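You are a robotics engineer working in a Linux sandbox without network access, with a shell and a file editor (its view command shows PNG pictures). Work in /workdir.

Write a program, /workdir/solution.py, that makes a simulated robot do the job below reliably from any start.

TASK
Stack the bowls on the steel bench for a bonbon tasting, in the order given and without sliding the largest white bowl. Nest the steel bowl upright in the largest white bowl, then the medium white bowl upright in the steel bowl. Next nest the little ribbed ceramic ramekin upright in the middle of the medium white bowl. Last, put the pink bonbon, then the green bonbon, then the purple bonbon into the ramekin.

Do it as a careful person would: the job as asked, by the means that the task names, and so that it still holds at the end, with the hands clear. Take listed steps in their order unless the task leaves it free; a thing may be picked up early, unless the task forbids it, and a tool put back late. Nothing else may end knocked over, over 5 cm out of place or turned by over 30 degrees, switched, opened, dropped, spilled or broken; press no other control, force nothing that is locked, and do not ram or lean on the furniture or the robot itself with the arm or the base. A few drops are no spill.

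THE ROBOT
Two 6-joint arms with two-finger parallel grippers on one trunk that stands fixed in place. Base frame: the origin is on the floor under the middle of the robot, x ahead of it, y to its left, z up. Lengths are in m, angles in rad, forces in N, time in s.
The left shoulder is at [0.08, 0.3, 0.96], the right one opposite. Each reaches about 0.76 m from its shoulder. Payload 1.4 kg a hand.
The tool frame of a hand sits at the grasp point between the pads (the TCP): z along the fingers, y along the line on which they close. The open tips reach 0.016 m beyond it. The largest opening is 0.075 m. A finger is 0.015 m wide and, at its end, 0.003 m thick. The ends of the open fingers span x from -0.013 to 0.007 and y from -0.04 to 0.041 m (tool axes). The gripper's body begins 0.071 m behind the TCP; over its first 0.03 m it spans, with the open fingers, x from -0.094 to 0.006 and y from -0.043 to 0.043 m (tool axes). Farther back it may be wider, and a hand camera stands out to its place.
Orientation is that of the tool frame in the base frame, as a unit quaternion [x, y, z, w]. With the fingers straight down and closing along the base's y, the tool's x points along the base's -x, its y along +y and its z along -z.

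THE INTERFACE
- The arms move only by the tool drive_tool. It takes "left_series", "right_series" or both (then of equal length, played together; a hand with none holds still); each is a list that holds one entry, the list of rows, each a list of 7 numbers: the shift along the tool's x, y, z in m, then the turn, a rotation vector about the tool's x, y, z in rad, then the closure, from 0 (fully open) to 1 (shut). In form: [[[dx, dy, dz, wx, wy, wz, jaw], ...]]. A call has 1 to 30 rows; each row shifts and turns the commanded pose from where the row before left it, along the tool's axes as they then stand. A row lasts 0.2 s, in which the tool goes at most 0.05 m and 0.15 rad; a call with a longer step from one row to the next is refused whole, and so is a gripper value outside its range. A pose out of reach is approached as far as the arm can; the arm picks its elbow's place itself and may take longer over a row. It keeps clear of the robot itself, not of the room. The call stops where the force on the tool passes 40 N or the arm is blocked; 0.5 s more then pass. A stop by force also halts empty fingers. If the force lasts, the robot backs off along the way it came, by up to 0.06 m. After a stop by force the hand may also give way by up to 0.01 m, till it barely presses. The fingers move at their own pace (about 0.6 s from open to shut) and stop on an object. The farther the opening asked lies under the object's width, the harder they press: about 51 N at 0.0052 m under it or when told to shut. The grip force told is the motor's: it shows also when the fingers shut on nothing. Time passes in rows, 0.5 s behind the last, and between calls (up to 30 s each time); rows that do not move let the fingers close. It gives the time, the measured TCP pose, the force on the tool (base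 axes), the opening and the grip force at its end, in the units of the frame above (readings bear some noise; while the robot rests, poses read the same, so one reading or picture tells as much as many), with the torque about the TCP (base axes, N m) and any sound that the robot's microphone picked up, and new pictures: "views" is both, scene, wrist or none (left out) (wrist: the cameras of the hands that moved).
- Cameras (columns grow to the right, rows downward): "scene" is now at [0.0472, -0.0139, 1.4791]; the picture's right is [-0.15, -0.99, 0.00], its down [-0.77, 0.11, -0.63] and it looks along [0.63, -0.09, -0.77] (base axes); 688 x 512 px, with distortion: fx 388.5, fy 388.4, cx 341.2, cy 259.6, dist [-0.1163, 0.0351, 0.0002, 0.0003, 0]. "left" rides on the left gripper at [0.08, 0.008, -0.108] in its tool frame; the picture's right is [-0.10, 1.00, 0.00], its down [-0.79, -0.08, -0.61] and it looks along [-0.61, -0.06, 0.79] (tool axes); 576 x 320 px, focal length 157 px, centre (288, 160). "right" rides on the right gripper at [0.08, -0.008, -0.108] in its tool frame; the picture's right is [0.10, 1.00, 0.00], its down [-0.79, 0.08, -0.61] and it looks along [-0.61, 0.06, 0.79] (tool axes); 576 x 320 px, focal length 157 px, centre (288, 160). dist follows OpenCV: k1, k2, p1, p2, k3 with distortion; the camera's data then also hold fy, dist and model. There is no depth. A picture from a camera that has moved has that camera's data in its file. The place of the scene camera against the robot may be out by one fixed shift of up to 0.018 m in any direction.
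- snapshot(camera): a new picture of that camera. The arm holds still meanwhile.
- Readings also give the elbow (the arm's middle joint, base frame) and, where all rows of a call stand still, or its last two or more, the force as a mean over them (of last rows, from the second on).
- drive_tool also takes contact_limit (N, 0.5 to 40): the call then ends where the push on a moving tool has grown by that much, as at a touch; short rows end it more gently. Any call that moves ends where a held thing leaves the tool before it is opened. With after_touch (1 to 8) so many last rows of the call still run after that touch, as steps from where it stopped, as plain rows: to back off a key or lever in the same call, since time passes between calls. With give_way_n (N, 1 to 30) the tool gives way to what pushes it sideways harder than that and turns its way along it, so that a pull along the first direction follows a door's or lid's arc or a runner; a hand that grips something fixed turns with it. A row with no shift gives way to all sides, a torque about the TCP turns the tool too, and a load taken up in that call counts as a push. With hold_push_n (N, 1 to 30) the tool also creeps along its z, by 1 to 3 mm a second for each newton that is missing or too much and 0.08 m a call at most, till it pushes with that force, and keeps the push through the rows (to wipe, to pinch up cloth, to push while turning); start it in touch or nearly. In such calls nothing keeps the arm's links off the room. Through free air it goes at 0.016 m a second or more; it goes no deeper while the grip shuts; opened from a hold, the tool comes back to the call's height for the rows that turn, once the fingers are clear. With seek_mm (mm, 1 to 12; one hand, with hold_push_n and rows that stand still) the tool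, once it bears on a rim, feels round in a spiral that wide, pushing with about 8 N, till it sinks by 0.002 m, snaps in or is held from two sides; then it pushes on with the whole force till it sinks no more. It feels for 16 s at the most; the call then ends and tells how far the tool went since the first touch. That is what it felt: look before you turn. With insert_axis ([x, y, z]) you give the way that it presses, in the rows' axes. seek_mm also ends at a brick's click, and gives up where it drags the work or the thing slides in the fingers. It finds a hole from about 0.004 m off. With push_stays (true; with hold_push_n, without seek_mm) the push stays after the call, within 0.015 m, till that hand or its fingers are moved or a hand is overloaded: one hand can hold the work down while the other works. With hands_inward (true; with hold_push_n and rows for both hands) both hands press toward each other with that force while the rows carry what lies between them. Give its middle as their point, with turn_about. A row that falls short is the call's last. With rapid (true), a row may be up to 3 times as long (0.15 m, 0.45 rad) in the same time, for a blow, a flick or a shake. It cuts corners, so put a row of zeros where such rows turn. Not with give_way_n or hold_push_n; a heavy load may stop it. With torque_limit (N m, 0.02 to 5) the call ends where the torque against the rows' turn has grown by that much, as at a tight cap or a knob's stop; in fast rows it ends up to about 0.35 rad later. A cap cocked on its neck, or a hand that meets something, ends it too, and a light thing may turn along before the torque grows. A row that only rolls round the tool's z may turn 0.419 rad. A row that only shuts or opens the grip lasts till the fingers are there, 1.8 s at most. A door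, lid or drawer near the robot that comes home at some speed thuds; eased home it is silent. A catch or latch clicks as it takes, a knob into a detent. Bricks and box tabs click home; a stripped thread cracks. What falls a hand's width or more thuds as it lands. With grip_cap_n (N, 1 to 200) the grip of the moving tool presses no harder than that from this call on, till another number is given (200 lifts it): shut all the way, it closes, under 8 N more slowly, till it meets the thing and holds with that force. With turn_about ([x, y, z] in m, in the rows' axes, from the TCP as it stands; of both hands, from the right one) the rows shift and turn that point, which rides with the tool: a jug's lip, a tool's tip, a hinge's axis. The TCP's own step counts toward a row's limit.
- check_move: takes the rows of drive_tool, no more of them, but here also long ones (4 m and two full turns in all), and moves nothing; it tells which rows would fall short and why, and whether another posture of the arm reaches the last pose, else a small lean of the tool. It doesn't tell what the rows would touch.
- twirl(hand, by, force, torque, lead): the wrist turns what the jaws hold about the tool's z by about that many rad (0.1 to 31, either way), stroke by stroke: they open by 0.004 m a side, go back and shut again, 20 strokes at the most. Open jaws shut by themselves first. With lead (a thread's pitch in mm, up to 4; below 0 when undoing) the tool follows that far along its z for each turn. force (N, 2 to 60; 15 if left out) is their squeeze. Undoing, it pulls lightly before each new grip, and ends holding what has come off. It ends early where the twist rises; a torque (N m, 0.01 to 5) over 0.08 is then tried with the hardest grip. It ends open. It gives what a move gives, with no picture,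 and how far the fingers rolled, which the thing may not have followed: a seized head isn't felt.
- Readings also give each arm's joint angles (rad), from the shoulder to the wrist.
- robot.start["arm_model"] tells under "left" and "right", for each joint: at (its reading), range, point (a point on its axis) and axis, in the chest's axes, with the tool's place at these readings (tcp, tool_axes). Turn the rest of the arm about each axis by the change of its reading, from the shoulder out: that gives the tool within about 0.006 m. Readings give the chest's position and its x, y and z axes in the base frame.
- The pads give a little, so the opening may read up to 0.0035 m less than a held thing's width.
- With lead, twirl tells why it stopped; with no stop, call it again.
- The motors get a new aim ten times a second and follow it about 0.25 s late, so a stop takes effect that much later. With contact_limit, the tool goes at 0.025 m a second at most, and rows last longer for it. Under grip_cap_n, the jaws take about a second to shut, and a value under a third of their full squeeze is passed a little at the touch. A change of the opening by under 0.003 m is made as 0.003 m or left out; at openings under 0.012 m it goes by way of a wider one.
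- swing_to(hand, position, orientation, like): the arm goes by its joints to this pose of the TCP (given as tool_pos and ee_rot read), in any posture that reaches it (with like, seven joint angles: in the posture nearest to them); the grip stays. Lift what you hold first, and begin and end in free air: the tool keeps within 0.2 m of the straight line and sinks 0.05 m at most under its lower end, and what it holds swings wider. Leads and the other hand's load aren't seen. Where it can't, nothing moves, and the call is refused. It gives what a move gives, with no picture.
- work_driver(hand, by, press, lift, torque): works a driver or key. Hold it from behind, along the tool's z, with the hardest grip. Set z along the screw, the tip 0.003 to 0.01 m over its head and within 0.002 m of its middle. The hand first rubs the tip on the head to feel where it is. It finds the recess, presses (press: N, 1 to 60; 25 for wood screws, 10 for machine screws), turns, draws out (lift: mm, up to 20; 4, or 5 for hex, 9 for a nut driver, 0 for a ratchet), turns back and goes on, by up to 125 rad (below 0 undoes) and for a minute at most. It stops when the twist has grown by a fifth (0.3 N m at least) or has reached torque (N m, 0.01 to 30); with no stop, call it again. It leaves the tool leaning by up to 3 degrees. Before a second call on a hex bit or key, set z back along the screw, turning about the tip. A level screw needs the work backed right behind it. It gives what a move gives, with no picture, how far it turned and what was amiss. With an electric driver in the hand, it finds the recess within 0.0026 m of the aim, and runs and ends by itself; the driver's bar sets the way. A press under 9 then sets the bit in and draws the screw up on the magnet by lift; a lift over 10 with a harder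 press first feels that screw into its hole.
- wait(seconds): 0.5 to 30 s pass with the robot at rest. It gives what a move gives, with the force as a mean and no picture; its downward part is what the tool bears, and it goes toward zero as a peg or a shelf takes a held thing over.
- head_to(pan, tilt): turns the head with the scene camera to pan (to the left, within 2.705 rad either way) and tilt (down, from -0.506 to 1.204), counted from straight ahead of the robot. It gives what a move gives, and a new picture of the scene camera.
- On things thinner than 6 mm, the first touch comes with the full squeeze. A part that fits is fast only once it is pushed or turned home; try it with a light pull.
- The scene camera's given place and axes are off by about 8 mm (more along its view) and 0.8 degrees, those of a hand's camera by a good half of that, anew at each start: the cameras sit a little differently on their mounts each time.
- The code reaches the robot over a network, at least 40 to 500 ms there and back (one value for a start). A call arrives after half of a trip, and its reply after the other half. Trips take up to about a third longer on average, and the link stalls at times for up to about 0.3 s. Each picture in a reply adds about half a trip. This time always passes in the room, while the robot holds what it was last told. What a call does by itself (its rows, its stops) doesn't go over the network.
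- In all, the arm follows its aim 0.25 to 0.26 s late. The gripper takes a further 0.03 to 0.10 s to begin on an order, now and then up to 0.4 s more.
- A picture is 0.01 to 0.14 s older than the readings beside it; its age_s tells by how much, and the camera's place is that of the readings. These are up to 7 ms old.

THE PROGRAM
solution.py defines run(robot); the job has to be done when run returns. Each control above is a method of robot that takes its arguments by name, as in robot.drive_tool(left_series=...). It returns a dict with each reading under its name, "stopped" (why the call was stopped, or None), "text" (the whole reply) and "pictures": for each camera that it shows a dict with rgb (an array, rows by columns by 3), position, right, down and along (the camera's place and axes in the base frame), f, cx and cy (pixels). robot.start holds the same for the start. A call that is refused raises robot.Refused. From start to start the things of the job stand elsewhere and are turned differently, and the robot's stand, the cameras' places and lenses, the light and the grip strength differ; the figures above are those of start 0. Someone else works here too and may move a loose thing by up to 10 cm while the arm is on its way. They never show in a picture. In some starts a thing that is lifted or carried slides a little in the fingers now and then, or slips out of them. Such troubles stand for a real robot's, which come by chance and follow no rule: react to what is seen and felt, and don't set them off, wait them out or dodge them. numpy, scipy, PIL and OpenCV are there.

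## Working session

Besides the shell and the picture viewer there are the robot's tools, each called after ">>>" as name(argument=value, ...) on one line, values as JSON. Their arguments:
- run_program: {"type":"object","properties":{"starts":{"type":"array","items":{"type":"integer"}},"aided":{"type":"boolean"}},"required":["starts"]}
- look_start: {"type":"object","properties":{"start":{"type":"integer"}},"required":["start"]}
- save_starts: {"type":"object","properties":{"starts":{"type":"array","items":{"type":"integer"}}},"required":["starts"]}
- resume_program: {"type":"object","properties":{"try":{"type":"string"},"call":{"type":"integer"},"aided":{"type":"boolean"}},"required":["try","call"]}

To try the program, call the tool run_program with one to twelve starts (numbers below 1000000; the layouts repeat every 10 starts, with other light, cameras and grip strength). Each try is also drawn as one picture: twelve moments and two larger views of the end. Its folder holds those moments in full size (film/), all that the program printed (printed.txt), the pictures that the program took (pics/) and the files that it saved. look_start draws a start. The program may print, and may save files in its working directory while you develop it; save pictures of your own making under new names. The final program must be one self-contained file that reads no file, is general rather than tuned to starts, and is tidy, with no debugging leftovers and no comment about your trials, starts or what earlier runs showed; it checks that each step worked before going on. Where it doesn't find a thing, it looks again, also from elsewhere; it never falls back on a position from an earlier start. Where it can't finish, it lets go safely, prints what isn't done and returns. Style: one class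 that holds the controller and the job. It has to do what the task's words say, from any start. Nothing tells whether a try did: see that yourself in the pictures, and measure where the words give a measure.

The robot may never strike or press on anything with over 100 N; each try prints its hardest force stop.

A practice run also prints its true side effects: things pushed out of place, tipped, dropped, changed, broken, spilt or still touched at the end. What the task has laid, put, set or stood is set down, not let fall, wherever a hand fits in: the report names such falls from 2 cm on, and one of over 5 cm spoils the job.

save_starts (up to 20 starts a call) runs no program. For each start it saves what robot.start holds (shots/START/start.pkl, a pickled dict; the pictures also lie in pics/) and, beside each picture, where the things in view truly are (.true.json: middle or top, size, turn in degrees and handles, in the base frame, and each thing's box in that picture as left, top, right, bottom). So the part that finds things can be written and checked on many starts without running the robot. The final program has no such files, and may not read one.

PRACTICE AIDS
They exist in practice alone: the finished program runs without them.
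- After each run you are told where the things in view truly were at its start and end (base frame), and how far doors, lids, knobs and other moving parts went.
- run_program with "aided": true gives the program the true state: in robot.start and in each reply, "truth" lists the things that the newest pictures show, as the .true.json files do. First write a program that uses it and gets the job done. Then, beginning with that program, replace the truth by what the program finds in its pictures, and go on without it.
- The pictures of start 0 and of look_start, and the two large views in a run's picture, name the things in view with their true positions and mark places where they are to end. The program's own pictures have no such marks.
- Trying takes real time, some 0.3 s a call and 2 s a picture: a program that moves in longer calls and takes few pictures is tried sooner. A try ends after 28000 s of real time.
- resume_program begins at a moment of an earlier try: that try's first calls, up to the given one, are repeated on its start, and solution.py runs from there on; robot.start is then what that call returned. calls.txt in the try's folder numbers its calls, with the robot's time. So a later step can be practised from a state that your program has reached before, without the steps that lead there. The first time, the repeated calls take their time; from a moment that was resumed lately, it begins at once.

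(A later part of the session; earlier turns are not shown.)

```bash
cd /workdir/dev; cat src/c_act.py
```

```text
    def snapshot(self, camera):
        picture = self.robot.snapshot(camera=camera)['pictures'][camera]
        if camera in SIDE:
            return make_view(camera + ' camera', picture)
        self.frames[camera].before = camera_pose(picture)
        return make_view(camera, picture)

    def turn_head(self, pan):
        """Turns the head; most of the scene camera's error goes along with it."""
        if pan != self.head:
            self.head = pan
            self.robot.head_to(pan=pan, tilt=0.75)
            self.read(self.robot.wait(seconds=0.5))
            self.doubt('scene', 0.002, 0.002)

    def scan(self, pan):
        self.turn_head(pan)
        view = self.snapshot('scene')
        self.find_missing([view], self.find_on_bench)
        self.find_strays(view)
        self.turn_head(0)

    def peer(self, hand, pose, find):
        """Searches from this pose of a hand, if the hands are empty."""
        if not any(map(self.held, SIDE)):
            self.travel(hand, pose)
            self.find_missing([self.snapshot('scene'), self.snapshot(hand)], find)
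            self.park(hand)

    def survey(self):
        """Looks for all that is not known: straight ahead, down into the bowls with a hand rolled so that its camera
        sees steeply, with the head turned, and with each hand's camera along the bench."""
        self.scan(0)
        if self.missing(self.handled) and LARGE in self.frames:
            above = self.place_of(LARGE) + 0.19 * Z
            hand = min(SIDE, key=lambda hand: span(hand, above))
            pose = pointing(above - 0.02 * outward(hand, above), heading(hand, above), 0.6)
            self.peer(hand, pose @ rigid(SIDE[hand] * np.pi / 2 * Z), self.find_in_bowls)
        for pan in 0.4, -0.4:
            if self.missing():
                self.scan(pan)
        for hand, side in SIDE.items():
            if self.missing():
                self.peer(hand, pointing([0.52, 0.3 * side, 1.1], -0.5 * side, 0.7), self.find_on_bench)
        for name in self.missing(self.laid) if RAMEKIN in self.frames else ():
            print(f'The {name} is not seen; it was let go in the {RAMEKIN} and shows nowhere else.')
            self.nest(name, RAMEKIN, -0.022 * X, 0.004)

    def look(self, hand, needed):
        """Updates all from the scene camera and this hand's camera, and checks that the needed thing is in its place.
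        Another thing that is not seen on the bench is sought there, and else taken to be hidden."""
        views = [self.snapshot('scene'), self.snapshot(hand)]
        verdicts = self.update(views, [hand] * (not self.arms[hand].calibrated))
        if needed and (verdicts[needed].gone or not verdicts[needed].cameras and not any(map(self.held, SIDE))):
            self.forget(needed)
            raise RuntimeError(f'The {needed} is not seen where it was expected.')
        for name in self.contents(None):
            if verdicts[name].gone:
                frame, before = self.frames.pop(name), (self.state.copy(), self.covariance.copy())
                self.find_on_bench(views[:1], name)
                if name not in self.frames:
                    self.frames[name], (self.state, self.covariance) = frame, before
        return verdicts

    # Moving.

    def joints_for(self, hand, poses):
        """The joint readings at which the hand truly has these poses."""
        error = self.state[self.slot[hand]]
        return arm_joints(hand, poses @ inverse(rigid(error[:3], error[3:]))) - self.state[self.slot[hand + ' joints']]

    def slack(self, hand, poses):
        """How far the joints stay from the ends of their ranges."""
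        q = self.joints_for(hand, poses)
        return np.minimum(q - LIMITS[:, 0], LIMITS[:, 1] - q).min(-1)

    def in_hand(self, hand):
        """The pose of what a hand holds, in the hand's axes."""
        return inverse(self.pose(hand)) @ self.pose(self.held(hand))

    def leaned(self, hand, pose):
        """The pose, with the hand leaned out no more than it takes to reach it; what it holds keeps its place."""
        held = self.held(hand)
        pivot = pose @ self.in_hand(hand) @ rigid(shift=SHAPES[held].height / 2 * Z) if held else pose
        turns = along(np.cross(outward(hand, pose[:3, 3]), Z), np.radians(np.arange(0, 45, 0.5)))
        options = turned(pose, turns, pivot[:3, 3])
        return options[np.argmax(np.minimum(self.slack(hand, options), 0))]

    def swing(self, hand, q):
        """Sends the arm to these joint angles outright, after which its commanded pose is known."""
        pose = self.arms[hand].command = arm_frames(hand, q)[-1]
        self.read(self.robot.swing_to(hand=hand, position=pose[:3, 3].tolist(), like=np.insert(q, 2, 0).tolist(),
                                      orientation=Rotation.from_matrix(pose[:3, :3]).as_quat().tolist()))

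    def send(self, hand, poses, **options):
        """Leads the commanded pose through these poses, one row each."""
        arm, rows = self.arms[hand], []
        for pose in poses:
            for part in between(arm.command, pose, 0.045):
                turn, shift = difference(arm.command, part)
                rows.append([*shift.tolist(), *turn.tolist(), arm.closure])
                arm.command = part
        for first in range(0, len(rows), 30):
            reply = self.robot.drive_tool(views='none', **{hand + '_series': [rows[first:first + 30]]}, **options)
            self.read(reply)
            trouble = reply['stopped'] or next((key for key in reply if 'out of reach' in key), None)
            if trouble:
                self.swing(hand, np.clip(arm.q + arm.bias, *LIMITS.T))
                raise RuntimeError(f'The {hand} arm stopped: {trouble}')

    def drive(self, hand, goals, pace):
        """Moves through these joint readings. The command leads each moving joint by its dead band, and every joint
        by its bias, which is learnt from where the joints come to rest."""
        arm = self.arms[hand]
        start, sense, commands = arm.q, np.zeros(6), []
        for goal in goals:
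            turn, shift = difference(arm_frames(hand, start)[-1], arm_frames(hand, goal)[-1])
            length = max(np.linalg.norm(shift), np.linalg.norm(turn) / 4, np.abs(goal - start).max() / 6)
            sense = np.where(np.abs(goal - start) > 0.0015, np.sign(goal - start), sense)
            commands += list(np.linspace(start, goal, int(length / pace) + 2)[1:] + arm.bias + DEAD_BAND * sense)
            start = goal
        arm.parked = False
        self.send(hand, arm_frames(hand, np.array(commands + commands[-1:]))[-1])
        arm.bias = arm.bias + 0.5 * (goals[-1] - arm.q)

    def follow(self, hand, poses, pace, corrections):
        """Takes the hand through these true poses, then corrects what is left of the error. The shoulder has the
        widest dead band, so the elbow and the wrist make up for its small errors."""
        arm = self.arms[hand]
        goals = [np.clip(self.joints_for(hand, self.leaned(hand, pose)), *LIMITS.T) for pose in poses]
        self.drive(hand, goals, pace)
        for _ in range(corrections):
            turn, shift = difference(*arm_frames(hand, np.array([arm.q, goals[-1]]))[-1])
            if np.linalg.norm(shift) < 0.0015 and np.linalg.norm(turn) < 0.018:
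                break
            self.drive(hand, [goals[-1] + np.clip((arm.q - goals[-1])[1], -0.005, 0.005) * STRETCH], pace)

    def move(self, hand, pose, corrections, pace=0.01):
        self.follow(hand, between(self.pose(hand), pose), pace, corrections)

    def travel(self, hand, goal, come_down=True):
        """Goes up, across and down to the goal, clear of all that is or may be on the bench. An empty hand stays
        high; a load is carried low and rises only where something is in its way."""
        start, body, held = self.pose(hand), hand_points(hand, self.arms[hand].opening), self.held(hand)
        relief = np.maximum(self.relief(0.012), BENCH + max([0] + [SHAPES[name].height for name in self.missing()]))
        path = np.array([start, *between(start, goal, 0.02)])
        if held:
            body = np.vstack([body, apply(self.in_hand(hand), skin(SHAPES[held]))])
        else:
            path[:, 2, 3] = path[:, 2, 3].max()
        apart = np.linalg.norm(path[:, None, :2, 3] - path[:, :2, 3], axis=-1)
        for _ in range(3):
            rise = clearing_rise(np.array([self.leaned(hand, pose) for pose in path]), body, relief) + 0.013
            path[:, 2, 3] += np.maximum((rise - (CLIMB if held else 0) * apart).max(1), 0)
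        down = between(path[-1], goal) if come_down else []
        self.follow(hand, [*between(start, path[0]), *path[1:], *down], 0.025, 0)

    def set_jaws(self, hand, opening, force=200):
        arm = self.arms[hand]
        arm.closure = float(np.clip(1 - opening / WIDEST, 0, 1))
        self.send(hand, [arm.command], grip_cap_n=force)

    def ease(self, hand, bias):
        """Lets the arm rest where it is, without pressing."""
        arm = self.arms[hand]
        arm.bias = bias
        self.send(hand, [arm_frames(hand, arm.q + bias)[-1]] * 2)

    def touch_down(self, hand, pose):
        """Lowers the fingertips on to the bench at this pose."""
        self.move(hand, raised(pose, 0.006), 2)
        bias = self.arms[hand].bias
        self.move(hand, raised(pose, -0.004), 0)
        self.ease(hand, bias)

    def let_go(self, hand, opening):
        """Opens the fingers. With half the bias for the load, the joints' friction holds the hand still both before
        and after."""
        self.ease(hand, self.arms[hand].bias / 2)
        self.set_jaws(hand, opening)
        self.arms[hand].bias = np.zeros(6)

    def park(self, hand):
        if not self.arms[hand].parked:
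            self.travel(hand, parking_pose(hand))
            self.arms[hand].parked = True

    def clear_view(self):
        """Brings both hands from in front of the bench to the sides."""
        up = [[0, 0, -0.04, 0, 0, 0, 0]] * 2
        self.read(self.robot.drive_tool(left_series=[up], right_series=[up], views='none'))
        for hand, arm in self.arms.items():
            self.swing(hand, arm_joints(hand, parking_pose(hand)))
            arm.parked = True

    def calibrate(self, hand):
        """Finds where a hand and its camera truly are by a look at the bowls and at its own fingers."""
        self.park(OTHER[hand])
        self.set_jaws(hand, WIDEST)
        for distance, height in (0.2, 0.18), (0.26, 0.16), (0.15, 0.21):
            foot = self.place_of(LARGE)
            self.travel(hand, pointing(foot - distance * outward(hand, foot) + height * Z, heading(hand, foot), 0.6))
            if hand + ' camera' in self.look(hand, LARGE)[LARGE].cameras:
                self.arms[hand].calibrated = True
                return
        raise RuntimeError(f"The {hand} hand's camera does not find the {LARGE}.")

    # Planning.

    def relief(self, margin):
        """A height map of the bench in cells of a mm, with all things that are in no hand widened by the margin."""
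        heights = np.zeros(MAP_SIZE, np.float32)
        things = [(SHAPES[name], self.pose(name)) for name in self.known() if not self.carried(name)]
        for thing, pose in things + [(SHAPES[PINK], rigid(shift=place)) for place in self.strays]:
            top = top_heights(thing, margin)
            dx, dy = np.mgrid[-len(top):len(top) + 1, -len(top):len(top) + 1]
            own = top[np.minimum(np.rint(np.hypot(dx, dy)).astype(int), len(top) - 1)]
            own += pose[2, 3] - BENCH + (pose[2, 0] * dx + pose[2, 1] * dy) * MM
            row, column = cell(apply(pose, Z[None] * thing.height)[0])
            cells = np.clip(row + dx, 0, MAP_SIZE[0] - 1), np.clip(column + dy, 0, MAP_SIZE[1] - 1)
            heights[cells] = np.maximum(heights[cells], own)
        return heights + BENCH

    def strain(self, hand, poses):
        """A cost for poses near the arm's limits or with the wrist in the scene camera's way."""
        slack = self.slack(hand, poses)
        eye, tips, wrist = self.place_of('scene'), poses[..., :3, 3], apply(poses, -TCP[None])[..., 0, :]
        aside = np.linalg.norm(np.cross(wrist - eye, unit(tips - eye)), axis=-1)
        return np.where(slack > 0, 0.15 / (np.abs(slack) + 0.1), np.inf) + np.maximum(1 - aside / 0.12, 0)

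    def rate_takes(self, hand, pose, grips, gape):
        """For each grip its best heading on the thing at this pose: the costs and the grips so turned."""
        options = rigid(along(Z, circle(72))) @ grips[:, None]
        poses = pose @ options
        cost = self.strain(hand, poses)
        able, body = np.isfinite(cost), hand_points(hand, gape)
        tight, loose = (np.maximum(clearing_rise(poses[able], body, self.relief(margin)), 0) for margin in MARGINS)
        cost[able] += np.where(tight > 0.004, np.inf, tight / MM) + np.minimum(loose / 0.01, 3)
        best = np.arange(len(grips)), cost.argmin(1)
        return cost[best], options[best]

    def slots(self, name, target):
        """Offsets from the seat at which a thing may be set down, with their costs. A bowl may go a little aside to
        leave the outer finger more room. The bonbons lie side by side, the first two at the ramekin's far side."""
        if not isinstance(target, str):
            return ZERO[None], np.zeros(1)
        if name in BOWLS:
            return np.vstack([ZERO, ring(SHAPES[name].play, 0, circle(8))]), np.r_[0, [0.5] * 8]
        seat, offsets = self.seat(target), np.mgrid[-7:8, -7:8, :1].reshape(3, -1).T * 0.003
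        offsets = offsets[np.linalg.norm(offsets, axis=1) < 0.023]
        cost = np.zeros(len(offsets))
        for other in set(self.contents(target)) - {name}:
            cost += np.maximum(0.034 - np.linalg.norm((seat + offsets - self.place_of(other))[:, :2], axis=1), 0) / 0.0015
        if name != BONBONS[-1]:
            away = outward(min(SIDE, key=lambda hand: span(hand, seat)), seat)
            cost += np.hypot(offsets @ away - 0.015, np.abs(offsets @ np.cross(Z, away)) - 0.017) / 0.002
        best = np.argsort(cost)[:30]
        return offsets[best], cost[best] - cost.min()

    def rate_lays(self, hand, name, target, grips):
        """For each grip the best way to set the thing down: the costs and its poses at release, seen from the seat."""
        thing, seat = SHAPES[name], self.seat(target)
        offsets, offset_cost = self.slots(name, target)
        tilts = np.radians([-16, -8, 0, 3, 6, 10, 16, 24] if name in BOWLS else [-10, 0, 7, 14, 21, 28, 35])
        drop = thing.foot * np.abs(np.sin(tilts))
        releases = rigid(along(np.cross(outward(hand, seat), Z), tilts), offsets[:, None] + along(Z, drop))
        releases = releases[:, :, None] @ rigid(along(Z, circle(60)))
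        base_cost = offset_cost[:, None, None] + np.abs(tilts[:, None]) * (12 if name in BOWLS else 4)
        base_cost, drop = (np.broadcast_to(part, releases.shape[:3]).ravel() for part in (base_cost, drop[:, None]))
        releases = releases.reshape(-1, 4, 4)
        tight, loose = (self.relief(margin) for margin in MARGINS)
        costs, best = np.full(len(grips), np.inf), np.zeros_like(grips)
        for i, grip in enumerate(grips):
            body = hand_points(hand, thing.pinch + RELEASE)
            if name in BONBONS:
                body = np.vstack([body, apply(inverse(grip), skin(thing) * [0.8, 0.8, 1])])
            poses = rigid(shift=seat) @ releases @ grip
            able = np.flatnonzero(self.slack(hand, poses) > 0)
            if len(able):
                rise = np.maximum(clearing_rise(poses[able], body, tight), 0)
                poses = raised(poses[able], rise)
                fall = rise + drop[able]
                cost = base_cost[able] + (fall / 0.008) ** 2 + (np.maximum(fall - 0.018, 0) / 0.005) ** 2
                cost += self.strain(hand, poses)
                cost += np.clip(clearing_rise(poses, body, loose) / 0.008, 0, 2)
                cost[fall > (0.02 if name in BOWLS and isinstance(target, str) else 0.04)] = np.inf
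                choice = cost.argmin()
                costs[i], best[i] = cost[choice], raised(releases[able[choice]], rise[choice])
        return costs, best

    def free_spot(self, name, hands):
        """A free place on the bench, among the places where things have stood, that these hands reach best."""
        grid = np.stack(np.meshgrid(np.arange(0.4, 0.8, 0.01), np.arange(-0.6, 0.6, 0.01), [BENCH]), -1).reshape(-1, 3)
        bench = cv2.convexHull(np.array(self.footprints, np.float32)[:, :2].copy())
        room = np.array([cv2.pointPolygonTest(bench, tuple(point[:2]), True) for point in grid]) - SHAPES[name].foot
        gap = self.gap_around(grid, name)
        for place in self.strays:
            gap = np.minimum(gap, np.linalg.norm(grid - place, axis=1) - SHAPES[name].radius - 0.015)
        cost = np.maximum(np.max([span(hand, grid) for hand in hands], axis=0), 0.56)
        cost += 2 * np.maximum(0.045 - gap, 0) + np.maximum(0.03 - room, 0) / 2
        cost += 100 * (np.maximum(0.012 - gap, 0) + np.maximum(0.005 - room, 0))
        return grid[cost.argmin()]

    def plan(self, name):
        """The hand, the grip, the opening and the goal for the next move of a thing. Where the hand that can take it
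        reaches the target badly, the goal is a spot on the bench from which the other hand takes it on."""
        thing, target, spot = SHAPES[name], STEPS[name], self.free_spot(name, SIDE)
        grips, lean = grips_on(thing)
        direct = {hand: lean + self.rate_lays(hand, name, target, grips)[0] for hand in SIDE}
        ways = [(direct[hand], hand, target) for hand in SIDE]
        for hand in SIDE if name not in self.passed_on and self.gap_around(spot, name) > 0.01 else ():
            onward = self.rate_takes(OTHER[hand], rigid(shift=spot), grips, thing.gapes[0])[0] + direct[OTHER[hand]]
            ways.append((lean + self.rate_lays(hand, name, spot, grips)[0] + onward.min() + DETOUR, hand, spot))
        plans = []
        for extra, gape in zip((0, 3), thing.gapes):
            takes = {hand: self.rate_takes(hand, self.pose(name), grips, gape) for hand in SIDE}
            for cost, hand, goal in ways:
                cost = cost + takes[hand][0] + extra
                plans.append((cost.min(), hand, takes[hand][1][cost.argmin()], gape, goal))
        cost, *best = min(plans, key=lambda plan: plan[0])
        if not np.isfinite(cost):
            self.forget(name)
            raise RuntimeError(f'No grip reaches the {name}.')
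        return best

    # The job.

    def holds(self, hand):
        """Whether the fingers press on something other than each other."""
        return self.arms[hand].squeeze > 1.5 and self.arms[hand].opening > 0.0011

    def check_grip(self, hand):
        if not self.holds(hand):
            raise RuntimeError(f'The {hand} hand does not hold the {self.held(hand)}.')

    def sag(self, hand):
        """How much the joints give under the weight of the thing in the hand."""
        middle = self.in_hand(hand)[None, :3, 3]
        slope = derivative(lambda q: apply(arm_frames(hand, q)[-1], middle)[..., 0, 2], self.arms[hand].q)[1]
        return SOFTNESS * slope * SHAPES[self.held(hand)].weight

    def close_in(self, hand, name, grip):
        """Brings the open fingers around a thing, looking again on the way."""
        self.travel(hand, backed_off(self.pose(name) @ grip, 0.07))
        self.look(hand, name)
        self.move(hand, backed_off(self.pose(name) @ grip, 0.03), 1, 0.015)
        self.look(hand, name)
        for _ in range(3):
            if name in BOWLS:
                self.move(hand, self.pose(name) @ grip, 3)
            else:
                self.touch_down(hand, self.pose(name) @ grip)
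            self.look(hand, name)
            miss = self.place_of(hand) - (self.pose(name) @ grip)[:3, 3]
            if np.linalg.norm(miss * [1, 1, 1 if name in BOWLS else 0.4]) < 0.0025:
                break
        if np.linalg.norm(miss) > 0.008:
            raise RuntimeError(f'The {hand} hand does not get down to the {name}.')

    def take(self, hand, name, grip, gape):
        """Picks a thing up, and checks that it has come along. Closing only a little beyond a bonbon's width keeps
        the fingers from squeezing it out."""
        arm, thing = self.arms[hand], SHAPES[name]
        self.set_jaws(hand, gape)
        self.close_in(hand, name, grip)
        self.handled.add(name)
        self.laid.discard(name)
        aside = difference(self.pose(name) @ grip, self.pose(hand))[1] * Y
        self.attach(name, hand, np.eye(4), rigid(shift=aside) @ inverse(self.pose(hand)) @ self.pose(name))
        self.doubt(name, 0.05 * (name in BOWLS), 0.003)
        self.set_jaws(hand, thing.shut, thing.squeeze)
        if not (self.holds(hand) and 1.13 * thing.shut < arm.opening < thing.pinch + 0.004):
            self.forget(name)
            self.let_go(hand, gape)
            raise RuntimeError(f'The {hand} hand has no good grip on the {name}.')
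        arm.bias = arm.bias + self.sag(hand)
        self.move(hand, raised(self.pose(hand), 0.025 if name in BOWLS else 0.018), 1)
        self.check_grip(hand)
        self.look(hand, None)

    def release_pose(self, hand, target):
        """The pose, seen from the seat, at which to let go of the thing as it is held; None if there is none."""
        cost, releases = self.rate_lays(hand, self.held(hand), target, inverse(self.in_hand(hand))[None])
        return releases[0] if np.isfinite(cost[0]) else None

    def lay(self, hand, target):
        """Sets the thing in the hand down in a bowl or on the bench, draws back, and checks that it is there."""
        arm, name = self.arms[hand], self.held(hand)

        def goal(height):
            self.check_grip(hand)
            if release is None:
                raise RuntimeError(f'The {name} cannot be set down there as it is held.')
            return raised(rigid(shift=self.seat(target)) @ release @ inverse(self.in_hand(hand)), height)

        release = self.release_pose(hand, target)
        self.travel(hand, goal(0), come_down=False)
        for most in 1, 0.04, 0.014:
            height = min(most, self.pose(hand)[2, 3] - goal(0)[2, 3])
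            if most < 1:
                self.move(hand, goal(height), 2)
            self.look(hand, target if isinstance(target, str) else None)
            if most > 0.02:
                release = self.release_pose(hand, target)
                self.move(hand, goal(height), 1)
        self.move(hand, goal(0.0015), 2, 0.005)
        self.check_grip(hand)
        self.let_go(hand, max(SHAPES[name].pinch, arm.opening) + RELEASE)
        if isinstance(target, str):
            self.nest(name, target, self.place_of(name) - self.place_of(target), 0.004)
            self.laid |= {name} & set(BONBONS)
        else:
            self.stand(name, self.place_of(name), 0.005)
        self.move(hand, backed_off(self.pose(hand), 0.06 if name in BOWLS else 0.09), 0)
        self.look(hand, name)

    def is_done(self, name):
        """Whether a thing is in its bowl and, if it is a bowl that is still empty, upright and in the middle."""
        if name not in self.contents(STEPS[name]):
            return False
        offset = np.linalg.norm((self.place_of(name) - self.place_of(STEPS[name]))[:2])
        return name in BONBONS or bool(self.contents(name)) or offset < 0.013 and self.pose(name)[2, 2] > np.cos(0.16)

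    def steps_left(self):
        return [name for name in STEPS if not self.is_done(name)]

    def put_down(self, hand):
        self.lay(hand, self.free_spot(self.held(hand), [hand]))

    def advance(self, name):
        """Moves a thing once: into its bowl, or to where the other hand can go on with it. A thing that is still in
        a hand goes on to its bowl if it can, and else back on the bench."""
        target = STEPS[name]
        for hand in filter(self.held, SIDE):
            direct = self.held(hand) == name and target in self.frames and self.release_pose(hand, target) is not None
            return self.lay(hand, target) if direct else self.put_down(hand)
        if self.missing([name, target]):
            raise RuntimeError(f"Not found: {', '.join(self.missing([name, target]))}.")
        hand, grip, gape, goal = self.plan(name)
        while not self.arms[hand].calibrated:
            self.calibrate(hand)
            hand, grip, gape, goal = self.plan(name)
        self.park(OTHER[hand])
        self.take(hand, name, grip, gape)
        self.lay(hand, goal)
        if goal is not target:
            self.passed_on.add(name)

    def withdraw(self):
        """Draws back and parks each hand that does not hold a thing; what a hand has lost is forgotten."""
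        for hand, arm in self.arms.items():
            if self.held(hand) and not self.holds(hand):
                self.forget(self.held(hand))
                self.let_go(hand, arm.opening + 2 * RELEASE)
            if not arm.parked and not self.held(hand):
                self.move(hand, backed_off(self.pose(hand), 0.04), 0)
                self.park(hand)

    def attempt(self, action):
        """Runs an action and tells whether it went through."""
        try:
            action()
        except (RuntimeError, self.robot.Refused) as setback:
            print(setback)
            return False
        return True

    def go_on(self):
        """Looks the bench over with the hands clear, then works through the steps that are left."""
        self.withdraw()
        self.survey()
        self.checked = not self.steps_left()
        while self.steps_left() and self.tries[self.steps_left()[0]] < TRIES:
            name = self.steps_left()[0]
            self.tries[name] += 3 if self.missing([name, STEPS[name]]) else 1
            self.advance(name)

    def let_all_go(self):
        self.withdraw()
        for hand in filter(self.held, SIDE):
            self.put_down(hand)
        self.withdraw()

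    def work(self):
        self.attempt(self.clear_view)
        for _ in range(30):
            if self.attempt(self.go_on) and (self.checked or self.steps_left()):
                break
        for _ in range(4):
            if self.attempt(self.let_all_go):
                break
        for name in self.steps_left():
            print(f'Not done: the {name} is not in the {STEPS[name]}.')


def run(robot):
    BowlStacker(robot).work()
```

```bash
cd /workdir/dev; cat src/d_dev.py src/x_exp.py build.sh; cat summ.py grips.py gf.py; ls /workdir /workdir/runs | head -100
```

```text
# ---- development logging ----
import pickle, time, traceback
np.set_printoptions(precision=1, suppress=True, linewidth=220, floatmode='fixed')
_make_view = make_view
_print = print
def note(*a):
    with open('dev.txt', 'a') as f: _print(*a, file=f)
print = note
def make_view(camera, picture):
    v = _make_view(camera, picture); v.picture = picture; return v
def tname(o):
    n = o['name']
    if n == 'mixing bowl': return LARGE if max(o['size']) > .19 else STEEL
    if o['centre'][0] > .78 and 'bonbon' in n: return None
    return {'weighing bowl': MEDIUM, 'ramekin': RAMEKIN, 'heart bonbon': PINK, 'pointed bonbon': GREEN, 'domed bonbon': PURPLE}.get(n)
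class Proxy:
    def __init__(s, robot):
        s.r = robot; s.start = robot.start; s.Refused = robot.Refused; s.log = []; s.truth = {}; s.last = robot.start
    def __getattr__(s, name):
        def call(**kw):
            r = getattr(s.r, name)(**kw)
            s.log.append((name, kw, {k: v for k, v in r.items() if k != 'pictures'}))
            if 'time' in r and 'left_tool_pos' in r: s.last = r
            if r.get('truth'): s.truth.update({tname(o): o for o in r['truth']})
            if r.get('stopped') or any('sound' in k or 'heard' in k for k in r): print('   !!', len(s.log), name, r.get('stopped'), {k: v for k, v in r.items() if 'sound' in k or 'heard' in k})
            return r
        return call
class Dev(BowlStacker):
    nfit = 0; tag = ''
    def say(s, *a): note(f'[{len(s.robot.log):3d} {s.robot.last["time"]:5.0f}s]', *a)
    def marks(s, pairs, state):
        r = super().marks(pairs, state); s.sups = getattr(s, 'sups', []) + [{(m.name, m.view.camera): m.support for m in r}]; return r
    def peer(s, hand, pose, find):
        s.say('PEER', find.__name__[5:], hand); return super().peer(hand, pose, find)
    def go_on(s):
        s.say('GO ON'); return super().go_on()
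    def update(s, views, hands=()):
        d = {k: v for k, v in s.__dict__.items() if k != 'robot'}; names = s.known() + list(hands)
        pickle.dump((d, [(v.camera, v.picture) for v in views], names, s.robot.truth, s.tag), open(f'fit{s.nfit:03d}.pkl', 'wb'))
        s.sups = []; r = super().update(views, hands)
        out = ''
        for n in names:
            a = [next((f'{u[n, v.camera] * 100:.0f}' + ('' if u is s.sups[-1] else 'x') for u in s.sups[::-1] if (n, v.camera) in u), '-') for v in views]
            if set(a) != {'-'}: out += f' {n[:3]} ' + '/'.join(a) + (' GONE' if n in r and r[n].gone else '')
        T = s.robot.truth
        if LARGE in T and LARGE in s.frames:
            mid = lambda n: apply(s.pose(n), Z[None] * SHAPES[n].height / 2)[0]
            off = mid(LARGE) - T[LARGE]['centre']
            if s.tag in T and s.tag in s.frames:
                out += f' | {s.tag[:3]} err {(mid(s.tag) - T[s.tag]["centre"] - off) * 1e3} tilt {np.degrees(np.arccos(min(s.pose(s.tag)[2, 2], 1))):.0f}/{T[s.tag].get("tilt")} rel {(np.array(T[s.tag]["centre"]) - T[LARGE]["centre"]) * 1e3} lar {np.array(T[LARGE]["centre"][:2]) * 1e3}'
        s.say(f'  fit{s.nfit}' + out); s.nfit += 1
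        return r
    def follow(s, hand, poses, pace, corrections):
        n = len(s.robot.log); super().follow(hand, poses, pace, corrections)
        want = s.leaned(hand, poses[-1]); got = s.pose(hand)
        s.say(f'    move {hand[0]} to {want[:3, 3] * 1e3} miss {(got[:3, 3] - want[:3, 3]) * 1e3} {np.degrees(np.linalg.norm(difference(want, got)[0])):.1f}deg lean {np.degrees(np.linalg.norm(difference(want, poses[-1])[0])):.0f} calls {len(s.robot.log) - n} bias {(s.arms[hand].bias * 1e3).round().astype(int)}')
    def set_jaws(s, hand, opening, force=200):
        p = s.place_of(hand); super().set_jaws(hand, opening, force); s.say(f'    jaws {hand[0]} {opening * 1e3:.1f} -> {s.arms[hand].opening * 1e3:.1f} F {s.robot.last[hand + "_gripper_force"]} moved {(s.place_of(hand) - p) * 1e3}')
    def ease(s, hand, bias):
        p = s.place_of(hand); super().ease(hand, bias); s.say(f'    ease, moved {(s.place_of(hand) - p) * 1e3}')
    def close_in(s, hand, name, grip):
        super().close_in(hand, name, grip); a = unit(grip[:3, 2] * [1, 1, 0]); m = s.place_of(hand) - (s.pose(name) @ grip)[:3, 3]
        s.say(f'    CLOSED IN along {m @ a * 1e3:.1f} side {m @ np.cross(Z, a) * 1e3:.1f} up {m[2] * 1e3:.1f}')
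    def let_go(s, hand, opening):
        p = s.place_of(hand); super().let_go(hand, opening); s.say(f'    let go, moved {(s.place_of(hand) - p) * 1e3}')
    def take(s, hand, name, grip, gape):
        s.tag = name; s.say('TAKE', hand, name, 'pitch %.0f' % np.degrees(np.arccos(-grip[2, 2])), 'gape', gape); return super().take(hand, name, grip, gape)
    def lay(s, hand, target):
        s.tag = s.held(hand); s.say('LAY', hand, s.tag, target if isinstance(target, str) else target * 1e3); return super().lay(hand, target)
    def rate_lays(s, hand, name, target, grips):
        r = super().rate_lays(hand, name, target, grips)
        if len(grips) == 1: s.say(f'  release cost {r[0][0]:.1f} at {r[1][0][:3, 3] * 1e3} tilt {np.degrees(np.arccos(min(r[1][0][2, 2], 1))):.0f}')
        return r
def run(robot):
    p = Proxy(robot); b = Dev(p); t0 = time.time()
    try: b.work()
    except Exception: print(traceback.format_exc()); _print(traceback.format_exc()[-400:])
    print('real', round(time.time() - t0), 'cpu', round(time.process_time()), 'robot', round(p.last['time']))
    pickle.dump(p.log, open('log.pkl', 'wb'))

class Exp(Dev):
    def update(s, views, hands=()): return BowlStacker.update(s, views, hands)
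    def grip_at(s, hand, name, pitch):
        for p in np.radians(np.arange(pitch, 66, 3)):
            cos, sin = np.cos(p), np.sin(p)
            x, z = -sin * Z - cos * Y, -cos * Z + sin * Y
            g = from_axes(x, np.cross(z, x), z, 3 * MM * Z) @ rigid(shift=-CORNER)
            c, g = s.rate_takes(hand, s.pose(name), g[None], 0.046)
            if c[0] < 1.6 or np.isfinite(c[0]) and p > 0.8: return g[0], np.degrees(p)
        raise RuntimeError('no grip')
    def trial(s, hand, name, pitch, e, cap, to):
        arm = s.arms[hand]; s.tag = name
        g0, pitch = s.grip_at(hand, name, pitch)
        ahead = unit(g0[:3, 2] * [1, 1, 0]); g = rigid(shift=e * MM * ahead) @ g0
        s.set_jaws(hand, 0.042, 9)
        s.travel(hand, backed_off(s.pose(name) @ g, 0.07)); s.look(hand, name)
        s.move(hand, backed_off(s.pose(name) @ g, 0.03), 1, 0.015); s.look(hand, name)
        s.touch_down(hand, s.pose(name) @ g); s.look(hand, name)
        def rel():
            c = apply(s.pose(hand), CORNER[None])[0] - s.place_of(name)
            return np.array([c @ ahead, c @ np.cross(Z, ahead), c[2]]) * 1e3
        def st(): return f" {arm.opening * 1e3:.1f}/{arm.squeeze:.1f}"
        r0 = rel(); t0 = s.robot.truth[name]
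        s.set_jaws(hand, to * MM, cap); o = st()
        s.send(hand, [arm.command] * 5); o += st(); r1 = rel(); t1 = t2 = t3 = s.robot.truth[name]
        here = s.pose(hand); lost = 0
        try:
            if s.holds(hand) or arm.opening > .026:
                s.move(hand, raised(here, 0.018), 0); o += st(); t2 = t3 = s.robot.truth[name]
                if t2['centre'][2] > t0['centre'][2] + .004:
                    up = raised(here, 0.022); side = np.cross(Z, ahead); w = [rigid(shift=side * k) @ up for k in (.012, -.012, .012, -.012, 0)]
                    s.follow(hand, w, 0.025, 0); o += st(); t3 = s.robot.truth[name]
        except RuntimeError: lost = 1
        mv = lambda t: (np.array(t['centre']) - t0['centre']) * 1e3
        note(f'TRIAL {name[:3]} {hand[0]} pitch {pitch:.0f} e {e} cap {cap} to {to} rel {r0[0]:.1f} {r0[1]:.1f} {r0[2]:.1f} d {r1[0]-r0[0]:.1f} {r1[1]-r0[1]:.1f} {r1[2]-r0[2]:.1f} mv {mv(t1) @ ahead:.0f} lift {mv(t2)[2]:.0f} {mv(t3)[2]:.0f} tilt {t0["tilt"]} {t3["tilt"]} lost {lost} o{o}')
        b = arm.bias.copy(); s.move(hand, here, 0); arm.bias = b
        s.set_jaws(hand, 0.042, cap)
        s.move(hand, backed_off(s.pose(hand), 0.05), 0, 0.02)
        s.doubt(name, 0, np.array([0.006, 0.006, 0]))
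    def work(s):
        s.clear_view(); s.survey()
        T = s.robot.truth; k = [(.594,-.348),(.711,-.399),(.687,-.357),(.675,-.392),(.625,-.5),(.582,-.401),(.677,-.273),(.707,-.208),(.722,-.327),(.648,-.429)]
        k = int(np.argmin(np.linalg.norm(np.array(k) - T[STEEL]['centre'][:2], axis=1))); rnd = np.random.default_rng(k)
        s.calibrate('left')
        for i in range(16):
            name = PURPLE if i < 8 else GREEN
            try:
                if name not in s.frames: s.withdraw(); s.survey()
                if name not in s.frames or s.place_of(name)[0] < 0.505: continue
                s.trial('left', name, [32, 46][rnd.integers(2)], [-7, -4, -1, 2][rnd.integers(4)], [2, 3.5, 6][(i + k) % 3], 23)
            except (RuntimeError, s.robot.Refused) as e:
                note('ERR', e); s.attempt(lambda: s.move('left', backed_off(s.pose('left'), 0.05), 0))
        s.withdraw()
Dev = Exp
#!/bin/bash
cd /workdir/dev
if [ "$1" = clean ]; then cat src/a_head.py src/b_see.py src/c_act.py > ../solution.py; else cat src/a_head.py src/b_see.py src/c_act.py src/d_dev.py > ../solution.py; fi
python -m py_compile ../solution.py && wc -l ../solution.py; rm -rf ../__pycache__
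import sys,re,glob
# summ.py RUN [starts]: the course of each try in short
for d in sorted(glob.glob(f'/workdir/runs/{int(sys.argv[1]):03d}_start*'),key=lambda d:int(d.split('start')[1])):
    s=d.split('start')[1]
    if sys.argv[2:] and s not in sys.argv[2:]: continue
    out=f'S{s}:';lar=None;last='';fit=0
    for l in open(d+'/dev.txt'):
        l=l.rstrip();m=re.search(r'fit(\d+)',l)
        if m: fit=int(m[1])
        m=re.search(r'lar \[ *(\S+) +(\S+?) *\]',l)
        if m:
            p=(float(m[1]),float(m[2]))
            if lar and abs(p[0]-lar[0])+abs(p[1]-lar[1])>2.5: out+=f' LAR{p[0]-lar[0]:+.0f}{p[1]-lar[1]:+.0f}@f{fit}';lar=p
            lar=lar or p
        if m:=re.search(r'TAKE (.)\S+ (...).* pitch (\d+) gape (\S+)',l): out+=f' | f{fit+1} {m[2]}.{m[1]}{m[3]}'+('n' if m[4] in('0.038','0.018') else '')
        elif m:=re.search(r'jaws . (0.0|12.0|20.0) -> (\S+) F (\S+)',l): out+=f' o{m[2]}'+(f'/{m[3]}' if m[1]!='0.0' else '')
        elif m:=re.search(r'LAY .* \[',l): out+=' >bench'
        elif m:=re.search(r'release cost \S+ at \[.* (\S+) *\] tilt (\d+)',l): last=f' h{float(m[1]):.0f}t{m[2]}'
        elif 'let go, moved' in l: out+=last;last=''
        elif 'PEER' in l: out+=' PEER'+l.split('PEER')[1][:9].replace(' ','')
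        elif '!!' in l:
            if 'swing' not in l: out+=' !!'+l.split()[1]+(' SLIP' if 'left the tool' in l else ' '+l[-60:])
        elif not l.startswith('[') and 'left the tool' not in l: out+=' {'+l[:70].replace('Not seen where expected','unseen').replace(' bonbon','').replace('hand ','')+'}'
    print(out)
from t_survey import *
import re,os
# grips.py RUN: each bonbon grip: model offset, true move of the bonbon
for d in sorted(glob.glob(f'/workdir/runs/{int(sys.argv[1]):03d}_start*'),key=lambda d:int(d.split('start')[1])):
    s=d.split('start')[1]
    if not os.path.exists(d+'/log.pkl'): continue
    L=pickle.load(open(d+'/log.pkl','rb'));cur=None
    for l in open(d+'/dev.txt'):
        if m:=re.search(r'fit(\d+)',l): fit=int(m[1])
        if m:=re.search(r'TAKE (\S+) (\S+ bonbon) pitch (\d+)',l): cur=m.groups();nd=0
        elif 'TAKE' in l: cur=None
        if cur and 'ease' in l: nd+=1
        if cur and (m:=re.search(r'along (\S+) side (\S+) up (\S+)',l)): off=m.groups();f=fit;n=nd
        if cur and (m:=re.search(r'^\[ *(\d+).*jaws . (12.0|20.0) -> (\S+) F (\S+) moved (.*)',l)):
            i=int(m[1]);h,name,p=cur
            tr=lambda rng:next((o for j in rng for o in L[j][2].get('truth',[]) if tname(o)==name),None)
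            a,b=tr(range(i-1,0,-1)),tr(range(i,len(L)))
            R=Rotation.from_quat(L[i-1][2][h+'_ee_rot']).as_matrix();ah=unit(R[:,2]*[1,1,0])
            mv=(np.array(b['centre'])-a['centre'])*1e3 if b else ZERO
            dd=np.array(m[5].strip('[] \n').split(),float)
            print(f"s{s} f{f} {name[:3]} {h[0]}{p} n{n} al {off[0]:>4} sd {off[1]:>4} up {off[2]:>4} d {dd@ah:4.1f} {dd[2]:4.1f} o{m[3]} F{m[4]:4} mv {mv@ah:3.0f} {mv@np.cross(Z,ah):3.0f} {mv[2]:3.0f} yaw {(a['yaw']-np.degrees(np.arctan2(ah[1],ah[0])))%360:3.0f} t{a['tilt']}")
from t_survey import *
import re
# gf.py RUN START from to hand
d=f'/workdir/runs/{int(sys.argv[1]):03d}_start{sys.argv[2]}';L=pickle.load(open(d+'/log.pkl','rb'));h=sys.argv[5]
for i in range(int(sys.argv[3]),int(sys.argv[4])):
    n,kw,r=L[i]
    if n=='snapshot':
        if kw['camera']!='scene': print('     ',i+1,[(tname(o)[:3],(np.array(o['centre'])*1e3).round().astype(int).tolist(),o['tilt'],{k:v for k,v in o.items() if k not in('name','centre','size','yaw','tilt','box','bbox')}) for o in r.get('truth',[]) if tname(o) in BONBONS])
        continue
    if h+'_opening' in r and h+'_series' in kw: print(i+1,n[:5],len(kw[h+'_series'][0]),'t',r['time'],'cl %.1f'%((1-kw[h+'_series'][0][-1][6])*75),kw.get('grip_cap_n',''),'o',r[h+'_opening'],'F',r[h+'_gripper_force'],r[h+'_tool_pos'],r[h+'_ft_force'],r['stopped'] or '')
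/workdir:
dev
pics
runs
shots
solution.py
start0

/workdir/runs:
002_start0
003_start3
004_start3
006_start3
007_start0
007_start3
008_start3
009_start3
010_start0
010_start1
010_start2
010_start3
010_start4
010_start5
010_start6
010_start7
010_start8
010_start9
011_start10
011_start11
011_start12
011_start13
011_start14
011_start15
011_start16
011_start17
011_start18
011_start19
012_start1
012_start4
013_start0
013_start1
013_start2
013_start3
013_start4
013_start5
013_start6
013_start7
013_start8
013_start9
014_start10
014_start12
014_start13
014_start15
014_start16
014_start17
014_start18
014_start19
```

```bash
cd /workdir/runs; grep -h TRIAL 014_start*/dev.txt | grep -v "cap 6" | sed 's/TRIAL //; s/pitch //; s/ to 23//' | sort -k1,1 -k3,3n -k5,5n | cut -c1-150 | head -90
```

```text
gre l 32 e -7 cap 2 rel -6.9 -1.3 4.5 d 1.5 0.4 0.5 mv 1 lift 17 25 tilt 0 0 lost 0 o 26.7/1.6 26.7/1.6 26.7/0.7 26.7/1.4
gre l 32 e -7 cap 3.5 rel -6.0 0.4 2.8 d 0.6 0.0 0.0 mv 1 lift 18 25 tilt 0 1 lost 0 o 26.7/5.7 26.7/6.0 26.7/5.4 26.7/5.2
gre l 32 e -7 cap 3.5 rel -7.3 0.4 1.6 d 1.0 1.3 3.5 mv 8 lift 0 0 tilt 0 0 lost 0 o 23.9/0.1 23.9/0.0
gre l 32 e -7 cap 3.5 rel -7.6 0.6 5.0 d -0.0 0.1 0.1 mv 0 lift 17 26 tilt 0 0 lost 0 o 26.5/4.1 26.5/4.6 26.5/5.2 26.5/5.2
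gre l 32 e -4 cap 2 rel -3.6 2.2 2.9 d 0.7 0.6 0.5 mv -0 lift 15 24 tilt 0 0 lost 0 o 28.0/2.8 28.0/2.4 28.0/3.3 28.0/3.0
gre l 32 e -4 cap 3.5 rel -3.8 0.2 3.0 d 0.0 -0.9 -0.0 mv -0 lift 13 19 tilt 0 1 lost 0 o 27.8/2.5 27.8/2.6 27.8/2.8 27.8/2.5
gre l 32 e -1 cap 2 rel -0.6 0.5 1.9 d 0.0 0.1 0.2 mv 0 lift 18 23 tilt 0 0 lost 0 o 26.8/3.1 26.8/4.0 26.8/3.7 26.8/3.3
gre l 32 e -1 cap 2 rel -1.9 3.1 4.0 d -0.0 -0.3 0.0 mv -1 lift 13 24 tilt 0 0 lost 0 o 27.2/3.4 27.2/2.7 27.2/3.0 27.2/3.8
gre l 32 e 2 cap 2 rel 1.1 0.4 5.3 d 1.0 -0.2 0.2 mv -10 lift 0 0 tilt 0 0 lost 0 o 23.1/0.1 23.1/0.0
gre l 32 e 2 cap 2 rel 1.8 0.8 3.5 d 0.5 0.2 0.1 mv -0 lift 14 23 tilt 0 0 lost 0 o 23.8/4.0 23.8/4.1 23.8/4.0 23.8/3.7
gre l 32 e 2 cap 3.5 rel 1.3 2.0 4.2 d 0.8 0.5 0.8 mv -3 lift 0 0 tilt 0 0 lost 0 o 23.1/0.0 23.1/0.1
gre l 32 e 2 cap 3.5 rel 3.1 0.8 2.9 d 0.2 0.1 0.2 mv -4 lift 0 0 tilt 0 0 lost 0 o 23.4/0.1 23.4/0.1
gre l 35 e -1 cap 3.5 rel 0.2 0.7 9.8 d -0.1 -1.1 -0.6 mv 0 lift 0 0 tilt 0 0 lost 0 o 23.2/0.0 23.2/0.0
gre l 41 e -4 cap 2 rel -2.7 0.0 2.8 d 0.4 0.4 0.5 mv -0 lift 29 16 tilt 0 0 lost 0 o 26.5/3.8 26.5/3.8 26.5/3.9 26.5/4.1
gre l 41 e -4 cap 3.5 rel -1.2 -1.5 3.1 d 0.2 0.5 0.2 mv 1 lift 11 17 tilt 0 1 lost 0 o 27.0/5.1 27.0/5.2 27.0/4.7 27.0/4.7
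gre l 46 e -7 cap 2 rel -6.2 0.1 2.7 d 0.0 0.1 0.1 mv 0 lift 13 24 tilt 0 1 lost 0 o 26.7/4.9 26.7/4.9 26.7/4.5 26.7/4.5
gre l 46 e -7 cap 2 rel -7.3 0.4 1.3 d -0.1 -0.1 -0.1 mv 1 lift 12 24 tilt 0 0 lost 0 o 27.4/2.1 27.4/2.4 27.4/1.8 27.4/2.7
gre l 46 e -7 cap 2 rel -7.5 0.2 1.8 d -0.2 0.1 -0.0 mv 1 lift 12 23 tilt 0 1 lost 0 o 27.4/2.2 27.4/2.4 27.4/3.0 27.4/1.6
gre l 46 e -7 cap 3.5 rel -6.6 -0.1 2.8 d 0.4 0.2 0.3 mv 11 lift 0 0 tilt 0 0 lost 0 o 23.5/0.0 23.5/0.0
gre l 46 e -7 cap 3.5 rel -6.8 0.6 3.3 d 0.1 0.3 0.7 mv 1 lift 15 22 tilt 0 0 lost 0 o 27.9/2.2 27.9/2.9 27.9/2.6 27.9/3.1
gre l 46 e -4 cap 2 rel -2.9 0.4 6.5 d 0.7 -1.2 0.4 mv -1 lift 0 0 tilt 0 0 lost 0 o 21.2/0.0 21.2/0.3
gre l 46 e -4 cap 3.5 rel -3.6 -0.2 1.7 d 0.2 -0.3 0.2 mv -1 lift 14 21 tilt 0 1 lost 0 o 27.2/2.8 27.2/2.8 27.2/2.5 27.2/2.5
gre l 46 e -4 cap 3.5 rel -4.0 -0.9 2.4 d 0.1 -0.7 0.2 mv 0 lift 13 20 tilt 0 0 lost 0 o 26.9/4.5 26.9/5.1 26.9/4.8 26.9/4.4
gre l 46 e -4 cap 3.5 rel -4.5 0.7 1.7 d -0.2 0.5 0.1 mv 0 lift 13 22 tilt 0 0 lost 0 o 27.2/3.5 27.2/3.7 27.2/3.7 27.2/3.1
gre l 46 e -4 cap 3.5 rel -5.7 -0.5 2.5 d -0.1 -1.2 -0.1 mv -0 lift 12 22 tilt 0 0 lost 0 o 27.3/3.9 27.3/4.0 27.3/4.7 27.3/4.6
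gre l 46 e -1 cap 2 rel -0.3 -0.7 2.0 d 0.1 -0.0 -0.0 mv -1 lift 14 22 tilt 0 0 lost 0 o 26.6/3.6 26.6/4.3 26.6/4.3 26.6/4.5
gre l 46 e -1 cap 2 rel -0.9 2.2 7.1 d 1.0 0.1 -0.1 mv -0 lift 0 0 tilt 0 0 lost 0 o 21.2/0.0 21.2/0.0
gre l 46 e 2 cap 2 rel 1.9 0.3 2.6 d -0.1 0.1 -0.0 mv 0 lift 15 21 tilt 0 0 lost 0 o 26.5/3.8 26.5/4.4 26.5/3.9 26.5/4.1
gre l 46 e 2 cap 2 rel 4.0 2.0 3.0 d 0.2 -0.1 0.1 mv -0 lift 0 0 tilt 0 0 lost 0 o 23.0/0.0 23.0/0.0
gre l 46 e 2 cap 2 rel 6.0 0.9 7.2 d 1.6 0.3 2.5 mv 0 lift 0 0 tilt 0 0 lost 0 o 23.2/0.0 23.2/0.0
gre l 46 e 2 cap 3.5 rel 1.9 2.5 2.4 d 0.1 -0.3 0.5 mv -1 lift 15 24 tilt 0 0 lost 0 o 26.1/2.3 26.1/2.6 26.1/2.6 26.1/2.9
gre l 46 e 2 cap 3.5 rel 3.0 0.7 7.2 d 0.2 -0.1 0.1 mv 0 lift 0 0 tilt 0 0 lost 0 o 24.1/0.0 24.1/0.0
pur l 32 e -7 cap 2 rel -5.9 1.0 5.0 d 0.3 0.6 0.4 mv 0 lift 22 22 tilt 0 0 lost 0 o 26.9/3.8 26.9/3.8 26.9/3.5 26.9/3.4
pur l 32 e -7 cap 2 rel -6.3 -0.9 3.2 d 1.4 -0.5 2.6 mv 5 lift 1 1 tilt 0 0 lost 1 o 23.2/2.5 23.2/2.9
pur l 32 e -7 cap 3.5 rel -5.5 -1.2 2.5 d 0.4 1.2 0.7 mv 0 lift 15 20 tilt 0 2 lost 0 o 26.2/3.2 26.0/5.1 26.0/4.8 26.0/4.8
pur l 32 e -4 cap 2 rel -2.5 -1.0 2.2 d 0.3 -0.1 0.3 mv 0 lift 17 18 tilt 0 1 lost 0 o 26.7/4.9 26.7/4.7 26.7/4.9 26.7/5.0
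pur l 32 e -4 cap 2 rel -2.7 3.2 2.7 d 0.6 -0.7 -0.1 mv 1 lift 19 23 tilt 0 0 lost 0 o 27.0/1.8 27.0/2.2 27.0/2.5 27.0/2.2
pur l 32 e -4 cap 3.5 rel -3.1 0.6 4.6 d 1.0 0.4 0.8 mv 1 lift 14 26 tilt 0 1 lost 0 o 26.5/3.1 26.5/3.7 26.5/2.9 26.5/3.1
pur l 32 e -4 cap 3.5 rel -3.5 0.1 2.2 d 0.6 -0.0 0.4 mv 0 lift 21 19 tilt 0 0 lost 0 o 27.6/3.0 27.6/3.1 27.6/2.9 27.6/2.9
pur l 32 e -1 cap 2 rel -0.2 1.6 3.5 d -0.3 -0.5 -0.2 mv 0 lift 17 27 tilt 0 1 lost 0 o 27.9/2.3 27.9/2.4 27.9/1.9 27.9/2.3
pur l 32 e -1 cap 2 rel -1.0 -0.5 1.6 d 0.3 -0.0 0.9 mv -0 lift 21 23 tilt 0 1 lost 0 o 27.7/2.4 27.5/2.0 27.5/2.3 27.5/2.5
pur l 32 e -1 cap 2 rel -1.1 0.8 2.6 d -0.0 -0.5 -0.2 mv 0 lift 18 24 tilt 0 1 lost 0 o 27.7/3.8 27.7/3.9 27.7/3.6 27.7/3.3
pur l 32 e -1 cap 3.5 rel -2.2 0.3 5.1 d 0.2 -0.1 1.2 mv 0 lift 17 28 tilt 0 2 lost 0 o 26.5/3.0 26.5/3.0 26.5/3.0 26.5/3.2
pur l 32 e 2 cap 2 rel 2.9 0.7 5.1 d 0.8 0.8 1.4 mv -1 lift 0 0 tilt 0 0 lost 0 o 23.1/0.0 23.1/0.1
pur l 32 e 2 cap 2 rel 3.5 -0.0 2.1 d 0.7 0.5 0.3 mv 0 lift 19 17 tilt 0 1 lost 0 o 23.4/4.1 23.4/3.5 23.4/3.8 23.4/4.3
pur l 32 e 2 cap 3.5 rel 1.2 0.2 1.7 d 0.4 0.6 0.0 mv 0 lift 19 30 tilt 0 1 lost 0 o 26.8/4.4 26.8/4.5 26.8/3.9 26.8/4.3
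pur l 32 e 2 cap 3.5 rel 1.7 -0.7 3.6 d 0.9 1.8 0.5 mv -2 lift 0 0 tilt 0 0 lost 0 o 23.0/0.1 23.0/0.6
pur l 32 e 2 cap 3.5 rel 2.5 0.5 3.1 d 0.5 0.1 0.5 mv -2 lift 0 0 tilt 0 0 lost 0 o 23.3/1.2 23.1/0.9
pur l 46 e -7 cap 2 rel -5.3 0.4 1.3 d -0.0 0.3 0.3 mv 3 lift 0 0 tilt 0 0 lost 0 o 23.6/0.1 23.6/0.0
pur l 46 e -7 cap 2 rel -6.2 0.8 3.3 d 1.6 0.4 1.4 mv 5 lift 0 0 tilt 0 0 lost 0 o 23.5/0.0 23.5/0.0
pur l 46 e -7 cap 2 rel -9.0 2.1 4.0 d 0.2 -0.2 0.1 mv 6 lift 0 0 tilt 0 0 lost 0 o 23.8/0.1 23.8/0.2
pur l 46 e -4 cap 2 rel -3.2 1.7 2.6 d 0.4 0.0 0.0 mv -1 lift 14 19 tilt 0 1 lost 0 o 27.8/2.2 27.8/1.3 27.8/1.5 27.8/1.6
pur l 46 e -4 cap 3.5 rel -3.6 -0.4 2.9 d 0.1 -0.4 0.2 mv -0 lift 15 25 tilt 0 0 lost 0 o 27.0/2.6 27.0/3.1 27.5/3.2 27.0/2.2
pur l 46 e -1 cap 2 rel -0.4 0.9 3.2 d 1.4 0.8 1.3 mv -2 lift 1 1 tilt 0 0 lost 0 o 23.5/2.1 23.5/1.3
pur l 46 e -1 cap 2 rel -0.9 -0.3 2.8 d 0.0 -1.2 0.1 mv 0 lift 0 0 tilt 0 0 lost 0 o 35.6/2.2 35.4/2.0 22.1/0.1
pur l 46 e -1 cap 2 rel -1.9 2.4 3.3 d 0.9 -0.4 0.3 mv -1 lift 0 0 tilt 0 0 lost 1 o 27.5/1.4 27.5/1.2
pur l 46 e -1 cap 3.5 rel -0.1 -0.6 2.8 d 1.3 -0.6 1.3 mv -2 lift 0 0 tilt 0 0 lost 1 o 24.6/4.6 24.6/3.8
pur l 46 e -1 cap 3.5 rel -1.8 0.4 2.2 d 0.2 -2.6 0.4 mv -1 lift 0 0 tilt 0 0 lost 1 o 26.5/2.0 26.5/2.6
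pur l 46 e -1 cap 3.5 rel 0.1 -0.0 2.1 d 1.0 0.0 1.0 mv 1 lift 16 24 tilt 0 1 lost 0 o 26.5/3.4 26.5/3.1 26.3/3.0 26.3/3.4
pur l 46 e 2 cap 2 rel 3.3 0.6 2.2 d 0.5 0.1 0.2 mv -4 lift 0 0 tilt 0 0 lost 0 o 22.8/0.2 22.8/0.0
```

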